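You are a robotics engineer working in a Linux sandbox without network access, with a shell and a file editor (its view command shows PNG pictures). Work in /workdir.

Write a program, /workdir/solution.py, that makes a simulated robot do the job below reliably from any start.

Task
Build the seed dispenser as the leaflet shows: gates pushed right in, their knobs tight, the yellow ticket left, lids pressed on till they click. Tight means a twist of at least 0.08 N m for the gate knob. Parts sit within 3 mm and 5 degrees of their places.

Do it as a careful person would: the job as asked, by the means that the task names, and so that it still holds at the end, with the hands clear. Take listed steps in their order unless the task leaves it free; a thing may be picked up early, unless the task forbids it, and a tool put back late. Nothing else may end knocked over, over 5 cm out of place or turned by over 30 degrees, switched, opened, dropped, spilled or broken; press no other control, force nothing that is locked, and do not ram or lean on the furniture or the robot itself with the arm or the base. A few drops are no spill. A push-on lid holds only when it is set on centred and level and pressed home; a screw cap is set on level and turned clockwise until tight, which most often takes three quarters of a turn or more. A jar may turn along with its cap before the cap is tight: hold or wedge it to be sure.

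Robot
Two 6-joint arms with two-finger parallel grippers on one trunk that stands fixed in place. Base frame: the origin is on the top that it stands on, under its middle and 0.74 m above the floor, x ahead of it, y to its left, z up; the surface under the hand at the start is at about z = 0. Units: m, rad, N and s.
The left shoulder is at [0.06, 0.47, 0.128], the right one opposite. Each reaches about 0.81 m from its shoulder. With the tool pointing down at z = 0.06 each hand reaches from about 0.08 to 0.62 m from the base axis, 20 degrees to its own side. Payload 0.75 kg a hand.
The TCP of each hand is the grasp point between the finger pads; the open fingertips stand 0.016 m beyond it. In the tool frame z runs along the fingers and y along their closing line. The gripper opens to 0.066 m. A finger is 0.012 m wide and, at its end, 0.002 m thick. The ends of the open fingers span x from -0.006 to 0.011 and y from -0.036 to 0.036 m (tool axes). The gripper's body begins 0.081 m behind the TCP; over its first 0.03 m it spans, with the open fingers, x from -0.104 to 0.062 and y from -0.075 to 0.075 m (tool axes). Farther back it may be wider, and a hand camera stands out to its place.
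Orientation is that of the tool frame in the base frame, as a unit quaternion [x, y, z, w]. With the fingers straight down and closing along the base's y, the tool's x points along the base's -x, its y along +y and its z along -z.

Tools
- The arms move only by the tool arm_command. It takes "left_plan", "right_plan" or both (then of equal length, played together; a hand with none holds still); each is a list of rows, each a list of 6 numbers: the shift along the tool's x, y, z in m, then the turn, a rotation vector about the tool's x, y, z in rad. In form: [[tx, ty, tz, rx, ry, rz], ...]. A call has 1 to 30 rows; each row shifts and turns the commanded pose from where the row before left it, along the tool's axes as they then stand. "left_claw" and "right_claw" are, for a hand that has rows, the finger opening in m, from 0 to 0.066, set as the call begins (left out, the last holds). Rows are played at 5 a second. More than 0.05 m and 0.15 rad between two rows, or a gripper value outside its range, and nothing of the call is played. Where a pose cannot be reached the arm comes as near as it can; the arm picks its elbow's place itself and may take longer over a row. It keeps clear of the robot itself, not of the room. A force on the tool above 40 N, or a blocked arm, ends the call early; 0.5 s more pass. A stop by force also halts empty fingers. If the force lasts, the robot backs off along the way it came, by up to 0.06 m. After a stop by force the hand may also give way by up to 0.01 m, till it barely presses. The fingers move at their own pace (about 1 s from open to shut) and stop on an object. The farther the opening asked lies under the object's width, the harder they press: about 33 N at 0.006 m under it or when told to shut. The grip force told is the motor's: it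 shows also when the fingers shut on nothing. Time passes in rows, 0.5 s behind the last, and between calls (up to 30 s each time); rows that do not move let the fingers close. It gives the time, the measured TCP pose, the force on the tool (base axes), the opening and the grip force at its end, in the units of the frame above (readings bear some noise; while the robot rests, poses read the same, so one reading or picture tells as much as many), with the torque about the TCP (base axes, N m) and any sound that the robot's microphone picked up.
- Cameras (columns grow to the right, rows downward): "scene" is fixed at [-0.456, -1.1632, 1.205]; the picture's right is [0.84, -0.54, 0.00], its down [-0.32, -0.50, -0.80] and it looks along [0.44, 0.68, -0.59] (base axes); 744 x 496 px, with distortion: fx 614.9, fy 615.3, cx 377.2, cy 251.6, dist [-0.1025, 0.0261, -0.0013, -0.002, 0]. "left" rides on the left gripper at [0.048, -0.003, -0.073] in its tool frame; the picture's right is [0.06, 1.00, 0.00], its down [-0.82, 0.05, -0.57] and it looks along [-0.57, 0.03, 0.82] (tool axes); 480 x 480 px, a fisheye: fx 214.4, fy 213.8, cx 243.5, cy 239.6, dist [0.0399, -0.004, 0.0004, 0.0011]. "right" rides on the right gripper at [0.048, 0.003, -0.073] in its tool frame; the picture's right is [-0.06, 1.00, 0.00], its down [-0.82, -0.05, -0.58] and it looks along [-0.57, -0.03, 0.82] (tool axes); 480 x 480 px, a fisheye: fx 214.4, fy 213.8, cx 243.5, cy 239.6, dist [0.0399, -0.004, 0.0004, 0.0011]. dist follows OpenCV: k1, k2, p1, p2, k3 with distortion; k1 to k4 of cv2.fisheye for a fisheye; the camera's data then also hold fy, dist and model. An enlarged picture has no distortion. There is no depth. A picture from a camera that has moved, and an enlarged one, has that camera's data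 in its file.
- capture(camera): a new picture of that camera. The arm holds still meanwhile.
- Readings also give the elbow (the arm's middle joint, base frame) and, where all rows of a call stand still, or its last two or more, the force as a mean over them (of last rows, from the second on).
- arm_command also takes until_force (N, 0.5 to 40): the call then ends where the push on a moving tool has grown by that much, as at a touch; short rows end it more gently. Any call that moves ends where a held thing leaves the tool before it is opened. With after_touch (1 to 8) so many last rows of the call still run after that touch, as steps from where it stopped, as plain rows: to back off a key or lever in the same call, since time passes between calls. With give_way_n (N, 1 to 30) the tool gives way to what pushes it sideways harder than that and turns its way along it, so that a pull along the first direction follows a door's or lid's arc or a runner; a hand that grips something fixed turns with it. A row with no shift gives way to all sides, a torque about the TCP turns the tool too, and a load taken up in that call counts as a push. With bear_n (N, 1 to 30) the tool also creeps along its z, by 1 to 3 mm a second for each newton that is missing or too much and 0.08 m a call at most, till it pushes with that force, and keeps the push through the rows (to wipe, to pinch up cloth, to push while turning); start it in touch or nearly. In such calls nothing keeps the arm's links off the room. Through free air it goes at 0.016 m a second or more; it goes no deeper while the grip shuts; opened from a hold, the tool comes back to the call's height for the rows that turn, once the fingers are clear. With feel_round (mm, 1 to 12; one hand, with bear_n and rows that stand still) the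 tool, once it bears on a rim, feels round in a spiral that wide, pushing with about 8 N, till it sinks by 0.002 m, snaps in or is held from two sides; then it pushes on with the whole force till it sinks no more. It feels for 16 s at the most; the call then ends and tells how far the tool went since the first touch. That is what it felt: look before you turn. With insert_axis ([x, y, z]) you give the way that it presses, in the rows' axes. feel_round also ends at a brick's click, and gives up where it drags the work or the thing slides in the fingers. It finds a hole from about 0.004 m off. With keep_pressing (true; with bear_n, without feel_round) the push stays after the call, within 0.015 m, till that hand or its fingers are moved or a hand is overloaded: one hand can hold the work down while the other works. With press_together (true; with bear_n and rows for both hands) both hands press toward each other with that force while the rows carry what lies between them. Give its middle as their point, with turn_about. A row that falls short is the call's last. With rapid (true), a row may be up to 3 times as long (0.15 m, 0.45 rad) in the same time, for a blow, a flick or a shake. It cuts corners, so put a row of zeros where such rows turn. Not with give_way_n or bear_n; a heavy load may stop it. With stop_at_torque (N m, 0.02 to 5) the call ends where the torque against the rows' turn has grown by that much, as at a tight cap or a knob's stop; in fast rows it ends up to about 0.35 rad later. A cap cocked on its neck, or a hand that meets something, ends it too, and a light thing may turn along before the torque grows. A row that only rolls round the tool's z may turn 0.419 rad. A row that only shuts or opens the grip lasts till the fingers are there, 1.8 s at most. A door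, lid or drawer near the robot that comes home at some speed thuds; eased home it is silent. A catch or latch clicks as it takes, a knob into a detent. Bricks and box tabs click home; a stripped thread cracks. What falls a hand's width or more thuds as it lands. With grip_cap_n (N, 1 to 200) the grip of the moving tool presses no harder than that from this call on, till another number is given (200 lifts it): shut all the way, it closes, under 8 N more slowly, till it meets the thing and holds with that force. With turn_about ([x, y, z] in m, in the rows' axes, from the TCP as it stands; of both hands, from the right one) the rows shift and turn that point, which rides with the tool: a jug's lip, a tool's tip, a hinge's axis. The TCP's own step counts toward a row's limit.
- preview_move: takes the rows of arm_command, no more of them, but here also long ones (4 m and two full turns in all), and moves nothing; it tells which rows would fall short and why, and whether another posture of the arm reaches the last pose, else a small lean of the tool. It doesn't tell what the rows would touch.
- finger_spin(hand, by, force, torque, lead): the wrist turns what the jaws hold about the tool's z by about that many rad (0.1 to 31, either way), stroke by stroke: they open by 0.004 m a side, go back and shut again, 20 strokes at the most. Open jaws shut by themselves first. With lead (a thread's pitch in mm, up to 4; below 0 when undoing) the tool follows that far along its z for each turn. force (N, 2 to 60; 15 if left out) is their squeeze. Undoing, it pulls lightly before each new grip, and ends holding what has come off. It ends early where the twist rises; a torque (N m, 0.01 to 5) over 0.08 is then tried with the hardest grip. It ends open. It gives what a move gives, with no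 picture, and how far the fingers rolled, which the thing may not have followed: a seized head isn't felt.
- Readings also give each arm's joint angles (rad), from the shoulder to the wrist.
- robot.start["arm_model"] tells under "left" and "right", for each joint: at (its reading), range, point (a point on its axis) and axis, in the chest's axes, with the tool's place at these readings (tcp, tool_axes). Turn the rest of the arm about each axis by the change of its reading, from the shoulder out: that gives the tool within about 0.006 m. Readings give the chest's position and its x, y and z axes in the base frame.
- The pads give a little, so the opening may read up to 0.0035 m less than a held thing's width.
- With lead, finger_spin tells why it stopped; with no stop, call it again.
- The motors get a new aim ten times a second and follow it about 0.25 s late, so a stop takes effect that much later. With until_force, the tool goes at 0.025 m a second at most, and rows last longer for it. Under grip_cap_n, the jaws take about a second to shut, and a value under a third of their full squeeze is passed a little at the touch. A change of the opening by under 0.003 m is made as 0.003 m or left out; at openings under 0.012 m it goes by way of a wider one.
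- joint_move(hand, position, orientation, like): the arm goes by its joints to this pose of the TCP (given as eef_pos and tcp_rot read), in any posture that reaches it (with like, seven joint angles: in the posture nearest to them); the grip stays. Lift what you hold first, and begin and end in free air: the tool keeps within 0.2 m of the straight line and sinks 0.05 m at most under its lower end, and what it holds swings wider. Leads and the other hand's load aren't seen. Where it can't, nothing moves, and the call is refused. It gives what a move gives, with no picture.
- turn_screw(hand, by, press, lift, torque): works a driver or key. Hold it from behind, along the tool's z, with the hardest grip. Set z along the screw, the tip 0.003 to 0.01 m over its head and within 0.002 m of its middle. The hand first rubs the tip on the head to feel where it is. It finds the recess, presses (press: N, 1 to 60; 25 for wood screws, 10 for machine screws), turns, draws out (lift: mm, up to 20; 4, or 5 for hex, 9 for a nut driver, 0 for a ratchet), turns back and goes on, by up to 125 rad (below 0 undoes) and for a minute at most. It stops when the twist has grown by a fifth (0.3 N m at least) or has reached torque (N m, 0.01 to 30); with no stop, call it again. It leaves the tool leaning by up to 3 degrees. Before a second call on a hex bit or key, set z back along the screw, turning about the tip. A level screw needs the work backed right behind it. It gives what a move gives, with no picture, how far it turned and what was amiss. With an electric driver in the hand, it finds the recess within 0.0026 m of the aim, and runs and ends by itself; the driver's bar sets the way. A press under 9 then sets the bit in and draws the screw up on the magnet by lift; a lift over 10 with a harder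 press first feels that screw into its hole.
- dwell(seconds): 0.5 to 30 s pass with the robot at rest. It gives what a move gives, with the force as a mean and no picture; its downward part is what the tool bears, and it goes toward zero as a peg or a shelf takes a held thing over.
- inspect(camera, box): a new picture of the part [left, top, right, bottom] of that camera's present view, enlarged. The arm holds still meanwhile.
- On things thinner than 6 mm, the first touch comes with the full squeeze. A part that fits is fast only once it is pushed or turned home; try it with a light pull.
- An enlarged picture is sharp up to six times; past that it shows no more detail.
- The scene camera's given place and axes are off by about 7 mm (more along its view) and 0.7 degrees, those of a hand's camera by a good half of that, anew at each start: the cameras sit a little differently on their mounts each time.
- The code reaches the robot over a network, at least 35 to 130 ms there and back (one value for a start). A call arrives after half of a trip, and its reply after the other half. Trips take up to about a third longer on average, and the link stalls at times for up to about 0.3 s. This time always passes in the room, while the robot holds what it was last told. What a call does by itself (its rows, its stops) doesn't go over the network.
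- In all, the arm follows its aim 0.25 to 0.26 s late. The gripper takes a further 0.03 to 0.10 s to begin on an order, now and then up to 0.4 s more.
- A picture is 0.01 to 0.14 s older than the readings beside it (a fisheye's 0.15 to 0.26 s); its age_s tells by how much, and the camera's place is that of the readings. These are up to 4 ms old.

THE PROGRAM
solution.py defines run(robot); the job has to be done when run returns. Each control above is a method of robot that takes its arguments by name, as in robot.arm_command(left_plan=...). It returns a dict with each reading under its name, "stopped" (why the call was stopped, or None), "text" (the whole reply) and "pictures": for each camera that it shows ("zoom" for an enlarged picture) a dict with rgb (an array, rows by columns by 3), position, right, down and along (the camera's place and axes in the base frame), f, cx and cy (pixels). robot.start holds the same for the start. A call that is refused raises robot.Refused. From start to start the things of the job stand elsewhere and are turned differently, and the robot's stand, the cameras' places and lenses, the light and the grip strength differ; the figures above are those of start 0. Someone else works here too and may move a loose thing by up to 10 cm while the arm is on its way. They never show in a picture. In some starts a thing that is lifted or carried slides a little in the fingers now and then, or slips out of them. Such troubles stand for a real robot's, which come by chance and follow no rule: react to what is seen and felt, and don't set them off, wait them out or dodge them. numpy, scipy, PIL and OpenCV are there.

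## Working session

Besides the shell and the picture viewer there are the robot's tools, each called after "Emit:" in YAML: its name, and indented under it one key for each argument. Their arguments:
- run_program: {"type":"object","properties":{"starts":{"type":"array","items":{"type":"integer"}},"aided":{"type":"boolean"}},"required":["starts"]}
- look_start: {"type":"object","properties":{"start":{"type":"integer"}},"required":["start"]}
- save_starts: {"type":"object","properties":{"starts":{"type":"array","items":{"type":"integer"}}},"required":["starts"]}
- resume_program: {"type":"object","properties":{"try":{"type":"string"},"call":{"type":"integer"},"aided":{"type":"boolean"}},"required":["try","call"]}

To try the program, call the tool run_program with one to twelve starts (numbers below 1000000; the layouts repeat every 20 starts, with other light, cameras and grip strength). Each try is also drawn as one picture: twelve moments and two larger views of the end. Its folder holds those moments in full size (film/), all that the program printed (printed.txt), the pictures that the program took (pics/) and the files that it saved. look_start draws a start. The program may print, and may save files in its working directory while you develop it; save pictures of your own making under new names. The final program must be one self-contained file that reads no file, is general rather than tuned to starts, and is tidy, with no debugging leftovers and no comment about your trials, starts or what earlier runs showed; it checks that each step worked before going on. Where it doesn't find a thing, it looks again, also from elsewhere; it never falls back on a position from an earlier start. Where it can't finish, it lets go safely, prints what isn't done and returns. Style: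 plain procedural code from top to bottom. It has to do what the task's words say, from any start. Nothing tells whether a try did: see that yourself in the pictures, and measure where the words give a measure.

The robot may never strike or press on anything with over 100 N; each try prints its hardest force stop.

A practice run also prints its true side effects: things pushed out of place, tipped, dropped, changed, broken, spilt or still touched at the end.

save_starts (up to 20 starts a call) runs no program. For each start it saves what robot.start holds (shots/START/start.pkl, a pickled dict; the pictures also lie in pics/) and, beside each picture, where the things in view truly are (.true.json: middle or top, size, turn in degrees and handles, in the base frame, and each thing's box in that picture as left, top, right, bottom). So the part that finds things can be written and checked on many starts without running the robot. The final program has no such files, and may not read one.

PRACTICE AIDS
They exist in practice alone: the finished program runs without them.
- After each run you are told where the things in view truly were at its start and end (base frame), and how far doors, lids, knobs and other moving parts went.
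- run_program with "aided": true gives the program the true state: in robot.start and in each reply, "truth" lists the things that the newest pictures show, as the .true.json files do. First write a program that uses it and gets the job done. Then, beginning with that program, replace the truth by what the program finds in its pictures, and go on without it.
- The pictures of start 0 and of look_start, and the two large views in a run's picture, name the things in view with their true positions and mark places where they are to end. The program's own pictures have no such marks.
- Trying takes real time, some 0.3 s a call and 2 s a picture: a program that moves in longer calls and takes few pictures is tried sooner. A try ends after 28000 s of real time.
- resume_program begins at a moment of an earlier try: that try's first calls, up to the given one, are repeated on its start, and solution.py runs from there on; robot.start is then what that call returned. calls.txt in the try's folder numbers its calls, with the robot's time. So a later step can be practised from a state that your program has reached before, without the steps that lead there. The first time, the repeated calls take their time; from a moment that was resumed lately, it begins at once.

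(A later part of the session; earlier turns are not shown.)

```bash
cd /workdir; wc -l src/*.py; cat src/a_geom.py src/b_parts.py
```

```text
  189 src/a_geom.py
   84 src/b_parts.py
   82 src/c_kin.py
  213 src/d_edge.py
  159 src/e_belief.py
  258 src/f_move.py
  181 src/g_look.py
  133 src/h_find.py
  155 src/i_plan.py
  153 src/j_take.py
  233 src/k_fit.py
   45 src/m_main.py
 1885 total
from itertools import islice, product
from types import SimpleNamespace

import cv2
import numpy as np
from scipy.spatial import ConvexHull
from scipy.spatial.transform import Rotation

MM = 0.001
DEG = np.pi / 180


# ---------------------------------------------------------------- poses

def turn(vector):
    return cv2.Rodrigues(np.array(vector, float))[0]


def pose(x=0.0, y=0.0, z=0.0, yaw=0.0, pitch=0.0, roll=0.0):
    """A 4x4 pose from a place in m and angles in degrees."""
    T = np.eye(4)
    T[:3, :3] = turn([0, 0, yaw * DEG]) @ turn([0, pitch * DEG, 0]) @ turn([roll * DEG, 0, 0])
    T[:3, 3] = x, y, z
    return T


def inv(T):
    U = np.eye(4)
    U[:3, :3] = T[:3, :3].T
    U[:3, 3] = -T[:3, :3].T @ T[:3, 3]
    return U


def carry(T, points):
    return np.asarray(points) @ T[:3, :3].T + T[:3, 3]


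def twist(d):
    """The pose made of the shift d[:3] and the rotation vector d[3:]."""
    T = np.eye(4)
    T[:3, :3] = turn(d[3:])
    T[:3, 3] = d[:3]
    return T


def untwist(T):
    sine = 0.5 * np.array([T[2, 1] - T[1, 2], T[0, 2] - T[2, 0], T[1, 0] - T[0, 1]])
    angle = np.arctan2(np.linalg.norm(sine), 0.5 * (np.trace(T[:3, :3]) - 1))
    vector = sine / np.sinc(angle / np.pi) if angle < 3 else Rotation.from_matrix(T[:3, :3]).as_rotvec()
    return np.concatenate([T[:3, 3], vector])


def skew(v):
    return np.array([[0, -v[2], v[1]], [v[2], 0, -v[0]], [-v[1], v[0], 0]])


def adjoint(T):
    """Takes a small motion in the frame T to the same motion in T's parent frame."""
    A = np.zeros((6, 6))
    A[:3, :3] = A[3:, 3:] = T[:3, :3]
    A[:3, 3:] = skew(T[:3, 3]) @ T[:3, :3]
    return A


def spread(shift, angle):
    """A pose covariance from standard deviations in mm and degrees."""
    return np.diag(np.r_[np.ones(3) * shift * MM, np.ones(3) * angle * DEG] ** 2)


def in_own_axes(T, cov):
    """A covariance that is told along the base's axes, told along those of the pose T."""
    A = np.kron(np.eye(2), T[:3, :3].T)
    return A @ cov @ A.T


def stands(T):
    return T[2, 2] > 0.97


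def yaw_of(T):
    return np.degrees(np.arctan2(T[1, 0], T[0, 0]))


# ---------------------------------------------------------------- solid models

def box(x0, x1, y0, y1, z0, z1):
    return [(x, y, z) for x in (x0, x1) for y in (y0, y1) for z in (z0, z1)]


def slab(x, y, dx, dy, z0, z1):
    return box(x - dx / 2, x + dx / 2, y - dy / 2, y + dy / 2, z0, z1)


def prism(outline, z0, z1):
    return [(x, y, z) for x, y in outline for z in (z0, z1)]


def frame(x, y, dx, dy, hx, hy, z0, z1, bevel=0.0):
    """Four walls, dx by dy outside, round a hole of hx by hy whose upper edge may be bevelled."""
    def section(outer, inner):
        top = [(inner / 2, z1 - bevel), (inner / 2 + bevel, z1)] if bevel else [(inner / 2, z1)]
        return [(inner / 2, z0), (outer / 2, z0), (outer / 2, z1)] + top
    return [[(x + s * a, y + b, z) for a, z in section(dx, hx) for b in (-dy / 2, dy / 2)] for s in (-1, 1)] + \
           [[(x + b, y + s * a, z) for a, z in section(dy, hy) for b in (-dx / 2, dx / 2)] for s in (-1, 1)]


def faces_of(corners):
    planes = []
    for plane in ConvexHull(corners).equations:
        if not any(np.allclose(plane, other, atol=1e-6) for other in planes):
            planes.append(plane)
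    return np.array(planes)


def stack_planes(solids):
    planes = [faces_of(corners) for corners in solids]
    most = max(len(p) for p in planes)
    return np.array([np.vstack([p] + [p[:1]] * (most - len(p))) for p in planes])


def build_model(solids, clear=(), spacing=2.0):
    """Points along the creases of a union of convex solids, given by their corners in mm."""
    every = [np.array(s, float) * MM for s in list(solids) + list(clear)]
    planes = stack_planes(every)
    points, tangents = [], []
    for corners in every:
        faces = faces_of(corners)
        on = np.abs(corners @ faces[:, :3].T + faces[:, 3]) < 1e-7
        for i in range(len(corners)):
            for j in range(i):
                if (on[i] & on[j]).sum() < 2:
                    continue
                way = corners[j] - corners[i]
                length = np.linalg.norm(way)
                count = int(round(length / (spacing * MM)))
                for t in (np.arange(count) + 0.5) / max(count, 1):
                    points.append(corners[i] + t * way)
                    tangents.append(way / length)
    points, tangents = np.array(points), np.array(tangents)
    u = np.cross(tangents, np.eye(3)[np.abs(tangents).argmin(1)])
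    u /= np.linalg.norm(u, axis=1, keepdims=True)
    v = np.cross(tangents, u)
    filled = np.zeros(len(points), int)
    for a in (np.arange(24) + 0.5) * np.pi / 12:
        probe = points + 0.1 * MM * (np.cos(a) * u + np.sin(a) * v)
        filled += ((planes[:, :, :3] @ probe.T + planes[:, :, 3:]).max(1) < 0).any(0)
    keep = np.flatnonzero((filled != 12) & (filled < 24))
    cells = np.c_[np.round(points[keep] / (0.5 * MM)), np.round(np.abs(tangents[keep]))]
    keep = keep[np.sort(np.unique(cells, axis=0, return_index=True)[1])]
    corners = np.vstack(every)
    return {"points": points[keep], "tangents": tangents[keep], "opaque": planes[:len(solids)], "planes": planes,
            "low": corners.min(0), "high": corners.max(0)}


def hidden(points, eye, planes):
    """Which points a set of convex solids hides from the eye."""
    if not len(planes) or not len(points):
        return np.zeros(len(points), bool)
    a = (planes[:, :, :3] @ points.T + planes[:, :, 3:] + 0.05 * MM).astype(np.float32)
    b = (planes[:, :, :3] @ eye + planes[:, :, 3]).astype(np.float32)[:, :, None]
    closing = a - b
    t = a / np.where(np.abs(closing) < 1e-9, -1e-9, closing)
    enter = np.where(closing > 1e-9, t, 0).max(1).clip(0)
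    leave = np.where(closing > 1e-9, 1, t).min(1).clip(None, 1)
    return (enter < leave).any(0)


def merge(placed):
    """One model made of several (model, pose) pairs."""
    most = max(m["opaque"].shape[1] for m, T in placed)
    opaque = [np.concatenate([m["opaque"]] + [m["opaque"][:, :1]] * (most - m["opaque"].shape[1]), 1) @ inv(T)
              for m, T in placed]
    points = np.vstack([carry(T, m["points"]) for m, T in placed])
    return {"points": points, "opaque": np.vstack(opaque), "low": points.min(0), "high": points.max(0),
            "tangents": np.vstack([m["tangents"] @ T[:3, :3].T for m, T in placed])}


def corners_of(model):
    return np.array(box(*np.c_[model["low"], model["high"]].ravel()))


def middle_of(model):
    return (model["low"] + model["high"]) / 2


def radius_of(model):
    return np.linalg.norm(model["high"] - model["low"]) / 2


# ---------------------------------------------------------------- the parts (mm; x away from the front, y left, z up)

def ring(x, radius, count):
    return [(x + radius * np.cos(a), radius * np.sin(a)) for a in np.arange(count) * 2 * np.pi / count]


SIDES = (1, -1)
SHAPES = {
    "foot": [slab(0, 0, 139, 199, 0, 12)] + frame(0, 0, 107, 148, 102, 142, 12, 17)
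    + [wall for s in SIDES for wall in frame(0, s * 84, 98.8, 20.8, 90.8, 12.8, 12, 36, 1)],
    "panel": [slab(0, 0, 90, 12, 1, 111) + slab(0, 0, 88, 10, 0, 112)],
    "pan": [slab(0, 0, 100, 140, 0, 4)] + frame(0, 0, 100, 140, 95.6, 135.6, 0, 18),
    "grid": frame(0, 0, 93, 133, 85.5, 126, 0, 13) + [slab(0, k * 21.2, 93, 4, 0, 13) for k in range(-2, 3)],
    "bracket": [box(-49, 49, -26.3, 26.3, 15.5, 30), box(41, 45, -59, 59, 30, 48)]
    + [solid for s in SIDES for solid in (box(s * 18.8, s * 49, -94, 94, 15.5, 30), box(-49, 49, s * 63.7, s * 94, 15.5, 30),
                                          box(-49, 49, s * 74.6, s * 94, 0, 30))],
    "spout": frame(0, 0, 36, 36, 28, 28, 0, 36) + frame(0, 0, 56, 56, 28, 28, 36, 39.6)
    + frame(0, 0, 56, 56, 28, 28, 45.2, 49) + frame(0, 0, 49, 49, 41, 41, 49, 64, 1)
    + [box(-38, -28, -28, 28, 36, 39.6), box(22, 28, -28, 28, 39.6, 45.2)]
    + [prism([(-38, s * 28), (-38, s * 23), (-34, s * 20.5), (28, s * 20.5), (28, s * 28)], 39.6, 45.2) for s in SIDES],
    "gate": [prism([(x, s * y) for x, y in ((-49, 12), (-39, 20), (46, 20), (49, 17)) for s in SIDES], 0, 3.8),
             slab(-36, 0, 15.7, 15.7, 3.8, 17), prism(ring(-36, 3, 6), 17, 27)],
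    "knob": [[(x, y, z) for radius, z in ((13, 0), (12.1, 19)) for x, y in ring(0, radius, 12)]],
    "hopper": frame(-42.6, 0, 9.8, 50, 3.8, 43.8, 88.5, 104, 0.8) + [slab(-42.6, 0, 9.8, 50, 88.5, 90.5)]
    + [[(-22 + k * x, s * y, z) for x, z in ((1.9, 40), (4.9, 40), (4.9, 107), (3.9, 107), (1.9, 105)) for y in (22, 26)]
       for k in SIDES for s in SIDES],
    "pane": [slab(0, 0, 3, 51, 0, 62)],
    "ticket": [slab(0, 0, 3, 43, 0, 45)],
    "lid": [slab(0, 0, 68.5, 50.5, 0, 6.5), slab(0, 0, 75.6, 57.6, 6.5, 8.9), slab(0, 0, 30.3, 6.9, 8.9, 23)],
    "block": [slab(0, 0, 112, 80, 0, 23.6)],
    "rack": [slab(0, 0, 151, 65, 0, 15.7)],
}
SEE_THROUGH = {"hopper": frame(0, 0, 76, 58, 70, 52, 40, 115) + frame(0, 0, 40, 40, 34, 34, 0, 15.7)
               + [slab(0, 0, 40, 40, 15.7, 15.7)[::2] + slab(0, 0, 76, 58, 40, 40)[::2]]}
MODELS = {kind: build_model(solids, SEE_THROUGH.get(kind, ())) for kind, solids in SHAPES.items()}
# Only the knob's rims show as edges, not its flutes.
MODELS["knob"] = build_model(SHAPES["knob"], spacing=1.0)
RIMS = np.abs(MODELS["knob"]["tangents"][:, 2]) < 0.5
MODELS["knob"].update({key: MODELS["knob"][key][RIMS] for key in ("points", "tangents")})

# What stands in the two holders at the start.
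CONTENTS = {
    "block": [("panel 1", pose(0, 0.024, 0.006)), ("panel 2", pose(0, -0.024, 0.006))],
    "rack": [(name, pose(x, 0, 0.006)) for name, x in
             (("ticket 1", -0.06), ("ticket 2", -0.02), ("pane 1", 0.02), ("pane 2", 0.06))],
}

# How a part that has toppled may lie (pitch and roll).
TOPPLED = {"hopper": [(0, 90), (0, -90), (90, 0), (-79, 0)], "spout": [(0, 82), (0, -82), (82, 0), (-70, 0)],
           "knob": [(90, 0)], "panel": [(0, 90)], "pane": [(90, 0)], "ticket": [(90, 0)]}

# The hand in the tool frame. A finger's y counts outward from its tip's face.
FINGER_LINES = [((8.95, 0, 16), (-1.14, 0, 16)), ((-1.14, 0, 16), (-19.08, 5.02, -36)),
                ((9, 1.38, 16), (14.22, 13.14, -10)), ((8.95, 0, 16), (15.97, 3.88, -20)),
                ((2.8, 1.76, -1.69), (6.25, 3.75, -20)), ((2.8, 1.76, -1.69), (-7.07, 4.57, -30))]
FINGER = [[(x, y, 16.3) for x in (-1.5, 9.3) for y in (0, 1.6)] + [(x, y, -45) for x in (-23, 25) for y in (5.5, 27)],
          box(-24, 28, 6, 28, -81, -45)]
FINGERS = {s: build_model([np.multiply(solid, (1, s, 1)) for solid in FINGER], spacing=3.5) for s in SIDES}
PALM = build_model([box(-23, 23, -75, 75, -118, -81), box(20, 62, -10, 10, -106, -82), box(-108, -20, -24, 24, -152, -105),
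                    box(-30, 30, -36, 36, -230, -118)], spacing=9)
ARM_LINK = build_model([box(-34, 34, -34, 34, 20, 330)], spacing=20)
LEAFLET_STAND = build_model([[(x, y, z) for x, z in ((0, 0), (148, 257), (296, 0)) for y in (-210, 210)]], spacing=6)
POLE = build_model([prism(ring(-4, 52, 12), 0, 45), slab(-4, 0, 72, 72, 45, 105), prism(ring(-4, 34, 6), 105, 1000)], spacing=40)


def kind_of(name):
    return name.split()[0]


def lying_poses(kind):
    """The poses of a toppled part whose middle lies over the origin."""
    poses = [pose(pitch=pitch, roll=roll) @ pose(*-middle_of(MODELS[kind])) for pitch, roll in TOPPLED.get(kind, ())]
    return [pose(0, 0, -carry(T, MODELS[kind]["points"])[:, 2].min()) @ T for T in poses]


def finger_creases(opening):
    """The creases of both fingers that the hand's own camera sees."""
    lines = np.array([np.add(line, (0, opening / MM / 2, 0)) * (1, s, 1) for line in FINGER_LINES for s in SIDES]) * MM
    way = lines[:, 1] - lines[:, 0]
    points = (lines[:, :1] + np.linspace(0.06, 0.97, 20)[:, None] * way[:, None]).reshape(-1, 3)
    return {"points": points, "tangents": np.repeat(way / np.linalg.norm(way, axis=1, keepdims=True), 20, 0),
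            "opaque": np.zeros((0, 4, 4)), "low": points.min(0), "high": points.max(0)}
```

```bash
cd /workdir; cat src/c_kin.py src/d_edge.py src/e_belief.py
```

```text
# ---------------------------------------------------------------- the arms' kinematics

HANDS = ("left", "right")
SHOULDER = {"left": np.array([0.06, 0.47, 0.128]), "right": np.array([0.06, -0.47, 0.128])}
MIRROR = {"left": np.array([-1, 1, 1, -1, 1, -1]), "right": np.ones(6)}
UPPER_ARM, FOREARM, WRIST = np.array([0.05955, 0, 0.3]), 0.3, 0.1997
LINKS = np.array([[0, 0, 0], [0, 0, 0], UPPER_ARM, [0, 0, FOREARM], [0, 0, 0], [0, 0, 0]])
AXES = np.eye(3)[[2, 1, 1, 2, 1, 2]]
LOWEST = np.array([-2.95, -1.75, 0.45, -2.95, -1.75, -2.95])
HIGHEST = np.array([2.95, 1.17, 2.9, 2.95, 2.14, 2.95])


def arm_frames(hand, q):
    """The tool's pose at the joint angles q, and the place and axis of each joint."""
    R, at = np.eye(3), SHOULDER[hand]
    places, axes = [], []
    for link, axis, sign, angle in zip(LINKS, AXES, MIRROR[hand], q):
        at = at + R @ link
        places.append(at)
        axes.append(R @ axis * sign)
        R = R @ turn(axis * sign * angle)
    T = np.eye(4)
    T[:3, :3], T[:3, 3] = R, at + WRIST * R[:, 2]
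    return T, np.array(places), np.array(axes)


def tool_at(hand, q):
    return arm_frames(hand, q)[0]


def jacobian(hand, q):
    """How the tool moves (base axes) with each joint."""
    T, places, axes = arm_frames(hand, q)
    return np.vstack([np.cross(axes, T[:3, 3] - places).T, axes.T])


def joints_for(hand, T):
    """The joint angles that put the tool at T with the wrist bent down, or None if there are none."""
    x, y, z = T[:3, 3] - WRIST * T[:3, 2] - SHOULDER[hand]
    upper, lean = np.linalg.norm(UPPER_ARM), np.arctan2(UPPER_ARM[0], UPPER_ARM[2])
    cosine = (x * x + y * y + z * z - upper ** 2 - FOREARM ** 2) / (2 * upper * FOREARM)
    if abs(cosine) > 1:
        return None
    bend, waist = np.arccos(cosine), np.arctan2(y, x)
    shoulder = np.arctan2(np.hypot(x, y), z) - np.arctan2(FOREARM * np.sin(bend), upper + FOREARM * cosine) - lean
    M = (turn([0, 0, waist]) @ turn([0, shoulder + bend + lean, 0])).T @ T[:3, :3]
    q = MIRROR[hand] * [waist, shoulder, bend + lean, np.arctan2(M[1, 2], M[0, 2]), np.arccos(M[2, 2].clip(-1, 1)),
                        np.arctan2(M[2, 1], -M[2, 0])]
    return q if (q > LOWEST).all() and (q < HIGHEST).all() and q[4] > 0.25 else None


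def read_joints(reply, hand):
    """The joint angles of a reply, refined by its finer reading of the tool's place."""
    q = np.array(reply[hand + "_joint angles"])[[0, 1, 3, 4, 5, 6]]
    J = jacobian(hand, q)[:3]
    miss = reply[hand + "_eef_pos"] - tool_at(hand, q)[:3, 3]
    return q + J.T @ np.linalg.solve(J @ J.T + 0.01 * np.eye(3), miss)


def camera_pose(picture):
    u, _, v = np.linalg.svd(np.c_[picture["right"], picture["down"], picture["along"]])
    C = np.eye(4)
    C[:3, :3], C[:3, 3] = u @ v, picture["position"]
    return C


def pointing(x, y, z, yaw=0.0, tilt=0.0):
    """A tool pose with the fingers down, closing along y and the camera in front, turned by yaw and
    then tilted about the closing line so that the fingers point away from the camera's side."""
    return pose(x, y, z, yaw, 180 - tilt)


def weight_on_joints(hand, q):
    """Roughly the torque that the arm's own weight puts on each joint."""
    T, places, axes = arm_frames(hand, q)
    torque = np.zeros(6)
    for weight, at, joints in ((8, places[1:3].mean(0), 2), (7, places[2:4].mean(0), 3), (9, places[3] + 0.07 * T[:3, 2], 6)):
        arm = at - places[:joints]
        torque[:joints] += weight * (arm[:, 0] * axes[:joints, 1] - arm[:, 1] * axes[:joints, 0])
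    return torque


# ---------------------------------------------------------------- fitting models to pictures

def project(view, points):
    return points[..., :2] / points[..., 2:] * view["f"] + [view["cx"], view["cy"]]


def prepare(picture):
    """Adds the picture's tones, stretched in the shadows, and the grain of their slopes."""
    view = dict(picture)
    view["tone"] = cv2.GaussianBlur(np.log(picture["rgb"].astype(np.float32) + 40), (0, 0), 0.7)
    slope = np.linalg.norm(view["tone"][:, 2:] - view["tone"][:, :-2], axis=2) / 2
    view["grain"] = max(0.003, float(np.median(slope)))
    return view


def sight(view, model, T, blockers=(), margin=3):
    """The model's visible crease points at the pose T (camera frame), with their picture normals and
    how far they move along these for a small motion of the model."""
    X = carry(T, model["points"])
    X[:, 2] = X[:, 2].clip(0.005)
    uv = project(view, X)
    size = view["rgb"].shape[1::-1]
    index = np.flatnonzero((X[:, 2] > 0.01) & (uv > margin).all(1) & (uv < np.subtract(size, margin + 1)).all(1))
    index = index[~hidden(model["points"][index], inv(T)[:3, 3], model["opaque"])]
    for other, U in blockers:
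        back = inv(U)
        index = index[~hidden(carry(back, X[index]), back[:3, 3], other["opaque"])]
    X, uv = X[index], uv[index]
    way = model["tangents"][index] @ T[:3, :3].T
    flat = way[:, :2] - X[:, :2] / X[:, 2:] * way[:, 2:]
    length = np.linalg.norm(flat, axis=1) + 1e-9
    normal = np.c_[-flat[:, 1], flat[:, 0]] / length[:, None]
    pull = np.c_[normal, -(normal * X[:, :2]).sum(1) / X[:, 2]] * (view["f"] / X[:, 2:]) @ T[:3, :3]
    return {"index": index, "uv": uv, "normal": normal, "weight": length.clip(0, 1),
            "J": np.c_[pull, np.cross(model["points"][index], pull)]}


def edges_along(view, uv, normal, reach):
    """For each point, the strength (0 to 1) and exact offset of the picture's edges along its normal."""
    steps = np.arange(-reach - 2, reach + 3, dtype=np.float32)
    side = np.c_[normal[:, 1], -normal[:, 0]]
    slopes = []
    for aside in (-3, -1.5, 0, 1.5, 3):
        at = (uv + aside * side)[:, None, :] + steps[None, :, None] * normal[:, None, :]
        line = cv2.remap(view["tone"], at.astype(np.float32), None, cv2.INTER_LINEAR, borderMode=cv2.BORDER_REPLICATE)
        slopes.append((line[:, 2:] - line[:, :-2]) / 2)
    slope = np.linalg.norm(sum(slopes), axis=2) / 5
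    uneven = np.linalg.norm(slopes[0] + slopes[1] - slopes[3] - slopes[4], axis=2) / 4
    before, here, after = slope[:, :-2], slope[:, 1:-1], slope[:, 2:]
    clean = (here - uneven[:, 1:-1] - 0.5 * view["grain"]).clip(0)
    strength = np.where((here > before) & (here >= after), clean ** 2 / (clean ** 2 + (3 * view["grain"]) ** 2), 0)
    strength *= 0.6 + 0.4 * here / (here + 0.1)
    if "unexplained" in view:
        at = uv[:, None, :] + steps[None, 2:-2, None] * normal[:, None, :]
        strength *= cv2.remap(view["unexplained"], at.astype(np.float32), None, cv2.INTER_LINEAR)
    offset = steps[2:-2] + (0.5 * (after - before) / np.maximum(2 * here - before - after, 1e-6)).clip(-0.5, 0.5)
    return strength, offset


def gather(views, model, T, blockers):
    """sight() for several views, whose entry 'eye' is the camera's pose in the frame of T."""
    return [sight(v, model, inv(v["eye"]) @ T, [(m, inv(v["eye"]) @ U) for m, U in blockers]) for v in views]


def measure(views, seen, reach):
    found = [edges_along(v, s["uv"], s["normal"], reach) for v, s in zip(views, seen) if len(s["uv"])]
    weight = np.concatenate([s["weight"] for s in seen])
    return np.vstack([f[0] for f in found]) * weight[:, None], np.vstack([f[1] for f in found]), weight


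def attraction(strength, offset, width):
    """For each place along a point's normal: how well the best edge nearby suits, and where it is."""
    span = int(2.5 * width) + 1
    size = strength.shape[1]
    padded = np.pad(strength, ((0, 0), (span, span)))
    where = np.pad(offset, ((0, 0), (span, span)))
    best, power, target = np.zeros_like(strength), np.zeros_like(strength), np.zeros_like(offset)
    for k in range(2 * span + 1):
        value = padded[:, k:k + size] * np.float32(np.exp(-0.5 * ((k - span) / width) ** 2))
        better = value > best
        best = np.where(better, value, best)
        power = np.where(better, padded[:, k:k + size], power)
        target = np.where(better, where[:, k:k + size], target)
    return power, target


def settle(A, strength, offset, z, widths, keep, centre=0):
    """Moves many guesses z (whitened pose changes) to their nearest fits; the best come first."""
    rows = np.arange(len(A))
    reach = strength.shape[1] // 2
    outer = (A[:, :, None] * A[:, None, :]).reshape(len(A), -1)
    share = min(1.0, 60 / len(A))
    for width, count in zip(widths, keep):
        power, target = attraction(strength, offset, width)
        for step in range(5):
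            s = z @ A.T
            cell = np.rint(s + reach).astype(int).clip(0, 2 * reach)
            aim = target[rows, cell]
            w = power[rows, cell] * np.exp(-0.5 * ((aim - s) / width) ** 2) * share
            score = w.sum(1) - 0.25 * ((z + centre) ** 2).sum(1)
            if step in (0, 4):
                order = np.argsort(-score)[:count]
                z, w, aim, score = z[order], w[order], aim[order], score[order]
            if step < 4:
                w = w / width ** 2
                H = (w @ outer).reshape(len(z), A.shape[1], -1) + np.eye(A.shape[1])
                z = np.linalg.solve(H, ((w * aim) @ A - centre)[:, :, None])[:, :, 0]
    return z, score, H[0]


def polish(views, model, T, prior, root, blockers):
    """The nearest fit to T, its covariance, and how much of the model it finds in the pictures."""
    for widths in ((2.0, 1.2), (1.0, 0.7)):
        seen = gather(views, model, T, blockers)
        J = np.vstack([s["J"] for s in seen])
        if len(J) < 12:
            return {"pose": T, "cov": root @ root.T, "match": 0.0, "score": 0.0, "count": len(J)}
        strength, offset, weight = measure(views, seen, 6)
        centre = np.linalg.solve(root, untwist(inv(prior) @ T))
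        z, score, H = settle(J @ root, strength, offset, np.zeros((1, 6)), widths, (1, 1), centre)
        T = T @ twist(root @ z[0])
    near = (strength * np.exp(-0.5 * (offset - (J @ root @ z[0])[:, None]) ** 2)).max(1)
    match = near.sum() / weight.sum()
    return {"pose": T, "cov": root @ np.linalg.inv(H) @ root.T, "match": match, "count": len(J),
            "score": 60 * match - 0.25 * ((centre + z[0]) ** 2).sum()}


def fit(views, model, prior, cov, blockers=()):
    """The model's pose that suits the pictures best, near a prior pose with the covariance cov (model axes)."""
    root = np.linalg.cholesky(cov + 1e-12 * np.eye(6))
    seen = gather(views, model, prior, blockers)
    total = sum(len(s["uv"]) for s in seen)
    if total < 12:
        return {"pose": prior, "cov": cov, "match": 0.0, "score": 0.0, "count": total}
    dice = np.random.default_rng(0)
    for s in seen:
        chosen = dice.random(len(s["uv"])) < 400 / total
        s.update({key: value[chosen] for key, value in s.items()})
    A = np.vstack([s["J"] for s in seen]) @ root
    blur = np.percentile(np.linalg.norm(A, axis=1), 80)
    strength, offset, _ = measure(views, seen, int(np.clip(3 * blur, 6, 90)))
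    width = float(np.clip(blur / 5, 1.5, 5))
    z = dice.normal(size=(5000 if blur > 4 else 300, 6)) * 1.2
    z[0] = 0
    z = settle(A.astype(np.float32), strength, offset, z.astype(np.float32), (width, 0.6 * width + 0.4, 1.2), (300, 100, 60))[0]
    starts = []
    for guess in z:
        if len(starts) < 3 and all(np.sqrt(np.mean((A @ (guess - other)) ** 2)) > 1.5 for other in starts):
            starts.append(guess)
    fits = [polish(views, model, prior @ twist(root @ guess), prior, root, blockers) for guess in starts]
    return max(fits, key=lambda f: f["score"])


def edge_maps(view, cell):
    """For eight directions, how near each place of the picture lies to an edge that runs that way.
    The maps are coarser than the picture by the factor cell."""
    shrink = max(1.0, cell / 2.5)
    tone = view["tone"]
    if shrink > 1:
        tone = cv2.resize(tone, None, fx=1 / shrink, fy=1 / shrink, interpolation=cv2.INTER_AREA)
    gx, gy = cv2.Sobel(tone, cv2.CV_32F, 1, 0, scale=0.125), cv2.Sobel(tone, cv2.CV_32F, 0, 1, scale=0.125)
    xx, yy, xy = [cv2.GaussianBlur(p.sum(2), (0, 0), 0.8) for p in (gx * gx, gy * gy, gx * gy)]
    power = np.hypot(xx - yy, 2 * xy)
    angle = 0.5 * np.arctan2(2 * xy, xx - yy)
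    strength = power / (power + max(0.025, 4 * view["grain"]) ** 2)
    if "unexplained" in view:
        strength *= cv2.resize(view["unexplained"], strength.shape[::-1], interpolation=cv2.INTER_AREA)
    radius = cell / shrink
    disc = cv2.getStructuringElement(cv2.MORPH_ELLIPSE, (2 * int(0.5 * radius + 0.5) + 1,) * 2)
    maps = []
    for k in range(8):
        near = cv2.dilate(strength * np.cos(angle - k * np.pi / 8) ** 16, disc)
        near = cv2.GaussianBlur(near, (0, 0), 0.6 * radius) - 0.6 * cv2.GaussianBlur(near, (0, 0), 4 * radius)
        maps.append(np.pad(near[1:-1, 1:-1], 1))
    return np.array(maps), shrink


def sweep(view, model, around, reach, turn, step):
    """Yields likely poses of a model, the best first, that is shifted by up to reach (along x and y) and
    turned by up to turn degrees from the pose around, staying on its level."""
    back = inv(view["eye"])
    depth = max(0.05, carry(back, around[:3, 3])[2])
    maps, shrink = edge_maps(view, step * view["f"] / depth)
    rows, columns = maps.shape[1:]
    grid = np.stack(np.meshgrid(*[np.arange(-r, r + step / 2, step) for r in np.ones(2) * reach]), -1)
    shifts = (grid.reshape(-1, 2) @ back[:3, :2].T).astype(np.float32)
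    radius = np.percentile(np.linalg.norm(model["points"][:, :2], axis=1), 80)
    count = int(np.ceil(turn * DEG * radius / (1.3 * step)))
    found = []
    wide = dict(view, f=1.0, cx=50.0, cy=50.0, rgb=np.empty((100, 100, 0)))
    for yaw in np.linspace(-turn, turn, 2 * count + 1):
        T = pose(*around[:3, 3]) @ pose(yaw=yaw) @ pose(*-around[:3, 3]) @ around
        seen = sight(wide, model, back @ T)
        usable = np.flatnonzero(seen["weight"] > 0.4)
        if len(usable) < 8:
            continue
        chosen = usable[np.linspace(0, len(usable) - 1, min(len(usable), 130)).astype(int)]
        layer = np.rint(np.arctan2(seen["normal"][chosen, 1], seen["normal"][chosen, 0]) * 8 / np.pi).astype(int) % 8
        X = carry(back @ T, model["points"][seen["index"][chosen]]).astype(np.float32)
        scale = np.float32(view["f"] / shrink) / (X[:, 2:] + shifts[:, 2]).clip(0.01)
        u = ((X[:, :1] + shifts[:, 0]) * scale + np.float32((view["cx"] + 0.5) / shrink)).clip(0, columns - 1)
        v = ((X[:, 1:2] + shifts[:, 1]) * scale + np.float32((view["cy"] + 0.5) / shrink)).clip(0, rows - 1)
        cells = (layer[:, None].astype(np.int32) * rows + v.astype(np.int32)) * columns + u.astype(np.int32)
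        score = maps.ravel()[cells].mean(0).reshape(grid.shape[:2])
        for i, j in np.argwhere((score == cv2.dilate(score, np.ones((5, 5)))) & (score > 0.4 * score.max())):
            found.append((score[i, j], pose(*grid[i, j]) @ T))
    best = []
    for score, T in sorted(found, key=lambda f: -f[0])[:600]:
        if all(np.linalg.norm(untwist(inv(T) @ other) * [1, 1, 1, radius, radius, radius]) > 3 * step for other in best):
            best.append(T)
            yield T


# ---------------------------------------------------------------- what is known about where things are
#
# One Kalman filter holds the arms' errors, the cameras' places and every part's pose in the frame of what
# carries it (the table, a hand or another part). Each entry has six uncertain numbers.

state = SimpleNamespace()
DRIFT = spread(0.8, 0.25)


class Trouble(Exception):
    """A step did not go as it should. After the message come the names of things that have gone astray."""


def believe(name, parent, value, cov):
    """Starts a new estimate, independent of all others."""
    if name not in state.slot:
        state.slot[name] = slice(len(state.cov), len(state.cov) + 6)
        state.cov = np.pad(state.cov, (0, 6))
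    slot = state.slot[name]
    state.cov[slot, :] = state.cov[:, slot] = 0
    state.cov[slot, slot] = cov
    state.value[name], state.parent[name] = value, parent


def loosen(name, cov):
    state.cov[state.slot[name], state.slot[name]] += cov


def start_beliefs(robot):
    state.robot, state.reply = robot, robot.start
    state.slot, state.value, state.parent, state.cov = {}, {}, {}, np.zeros((0, 0))
    state.q, state.aim, state.looked_from, state.way, state.droop, state.grip = {}, {}, {}, {}, {}, {}
    state.unsure, state.astray, state.clicked = set(), set(), False
    state.things, state.mounted, state.furniture = [], {("foot", 0): "foot"}, [(POLE, np.eye(4))]
    state.lens = {hand: {key: robot.start["pictures"][hand][key] for key in ("f", "fy", "cx", "cy", "dist")} for hand in HANDS}
    for hand in HANDS:
        state.q[hand] = state.aim[hand] = state.looked_from[hand] = read_joints(robot.start, hand)
        mount = inv(tool_at(hand, state.q[hand])) @ camera_pose(robot.start["pictures"][hand])
        believe(hand + " offsets", None, np.zeros(6), np.eye(6) * (1.5 * DEG) ** 2)
        believe(hand + " sag", None, np.zeros(6), np.diag(np.array([0.01, 0.25, 0.35, 1, 1, 0.01]) * DEG) ** 2)
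        believe(hand + " base", None, pose(*SHOULDER[hand]), spread(2, 0.3))
        believe(hand + " drift", None, np.eye(4), DRIFT)
        believe(hand + " camera", hand, mount, spread(3.5, 0.6))
        believe(hand + " fingers", hand, np.eye(4), spread((2, 0.3, 1), (0.3, 1, 0.3)))


def true_tool(hand, q):
    """Where the tool truly is when the joints read q."""
    T = tool_at(hand, q + state.value[hand + " offsets"] + state.value[hand + " sag"] * weight_on_joints(hand, q))
    T[:3, 3] -= SHOULDER[hand]
    return state.value[hand + " base"] @ T @ state.value[hand + " drift"]


def where(name):
    """A thing's believed pose in the base frame."""
    if name is None:
        return np.eye(4)
    if name in HANDS:
        return state.tool[name]
    return where(state.parent[name]) @ state.value[name]


def refresh():
    state.tool = {hand: true_tool(hand, state.q[hand]) for hand in HANDS}


def dependence(name):
    """How a thing's pose (as a motion in the base frame) depends on the filter's numbers."""
    if name is None:
        return np.zeros((6, len(state.cov)))
    if name not in HANDS:
        J = dependence(state.parent[name])
        J[:, state.slot[name]] = adjoint(where(name))
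        return J
    J = dependence(None)
    _, places, axes = arm_frames(name, state.q[name])
    J[:, state.slot[name + " offsets"]] = np.vstack([np.cross(places, axes).T, axes.T])
    J[:, state.slot[name + " sag"]] = J[:, state.slot[name + " offsets"]] * weight_on_joints(name, state.q[name])
    J[:, state.slot[name + " base"]] = adjoint(state.value[name + " base"])
    J[:, state.slot[name + " drift"]] = adjoint(where(name))
    return J


def relative(name, other):
    """How a thing's pose against another's depends on the filter's numbers, and its covariance (own axes)."""
    H = adjoint(inv(where(name))) @ (dependence(name) - dependence(other))
    return H, H @ state.cov @ H.T


def let_drift():
    """What is left of an arm's error after calibration changes as the arm moves."""
    for hand in HANDS:
        moved = np.linalg.norm((state.q[hand] - state.looked_from[hand]) * [1, 1, 1, 0.6, 0.6, 0.4])
        if moved < 1e-3:
            continue
        kept = 0.99 * np.exp(-0.5 * (moved / 0.35) ** 2)
        name = hand + " drift"
        state.value[name] = twist(kept * untwist(state.value[name]))
        state.cov[state.slot[name], :] *= kept
        state.cov[:, state.slot[name]] *= kept
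        loosen(name, (1 - kept ** 2) * DRIFT)
        state.looked_from[hand] = state.q[hand]
    refresh()


def absorb(H, information, pull):
    """Takes in a measurement of H times the filter's numbers, given as its information matrix and vector."""
    PH = state.cov @ H.T
    gain = PH @ np.linalg.inv(np.eye(6) + information @ H @ PH)
    change = gain @ pull
    state.cov -= gain @ information @ PH.T
    state.cov = (state.cov + state.cov.T) / 2
    for name, slot in state.slot.items():
        value = state.value[name]
        state.value[name] = value + change[slot] if value.ndim == 1 else value @ twist(change[slot])
    refresh()


def carried_by(name, carrier):
    while name is not None and name != carrier:
        name = state.parent.get(name)
    return name == carrier


def held_in(hand):
    return [name for name in state.things if state.parent[name] == hand]


def opening_of(hand):
    return state.reply[hand + "_opening"]


def hand_bodies(T, opening):
    return [(FINGERS[s], T @ pose(0, s * opening / 2)) for s in SIDES] + [(PALM, T)]


def link_bodies(hand, q):
    _, places, axes = arm_frames(hand, q)
    bodies = []
    for start, end in ((places[1], places[2]), (places[2], places[3])):
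        along = (end - start) / np.linalg.norm(end - start)
        T = pose(*start)
        T[:3, :3] = np.c_[np.cross(axes[1], along), axes[1], along]
        bodies.append((ARM_LINK, T))
    return bodies


def arm_bodies(hand):
    return hand_bodies(where(hand), opening_of(hand)) + link_bodies(hand, state.q[hand])


def thing_bodies(but=()):
    return [(MODELS[kind_of(name)], where(name)) for name in state.things if name not in but]


def other_hand(hand):
    return HANDS[1 - HANDS.index(hand)]
```

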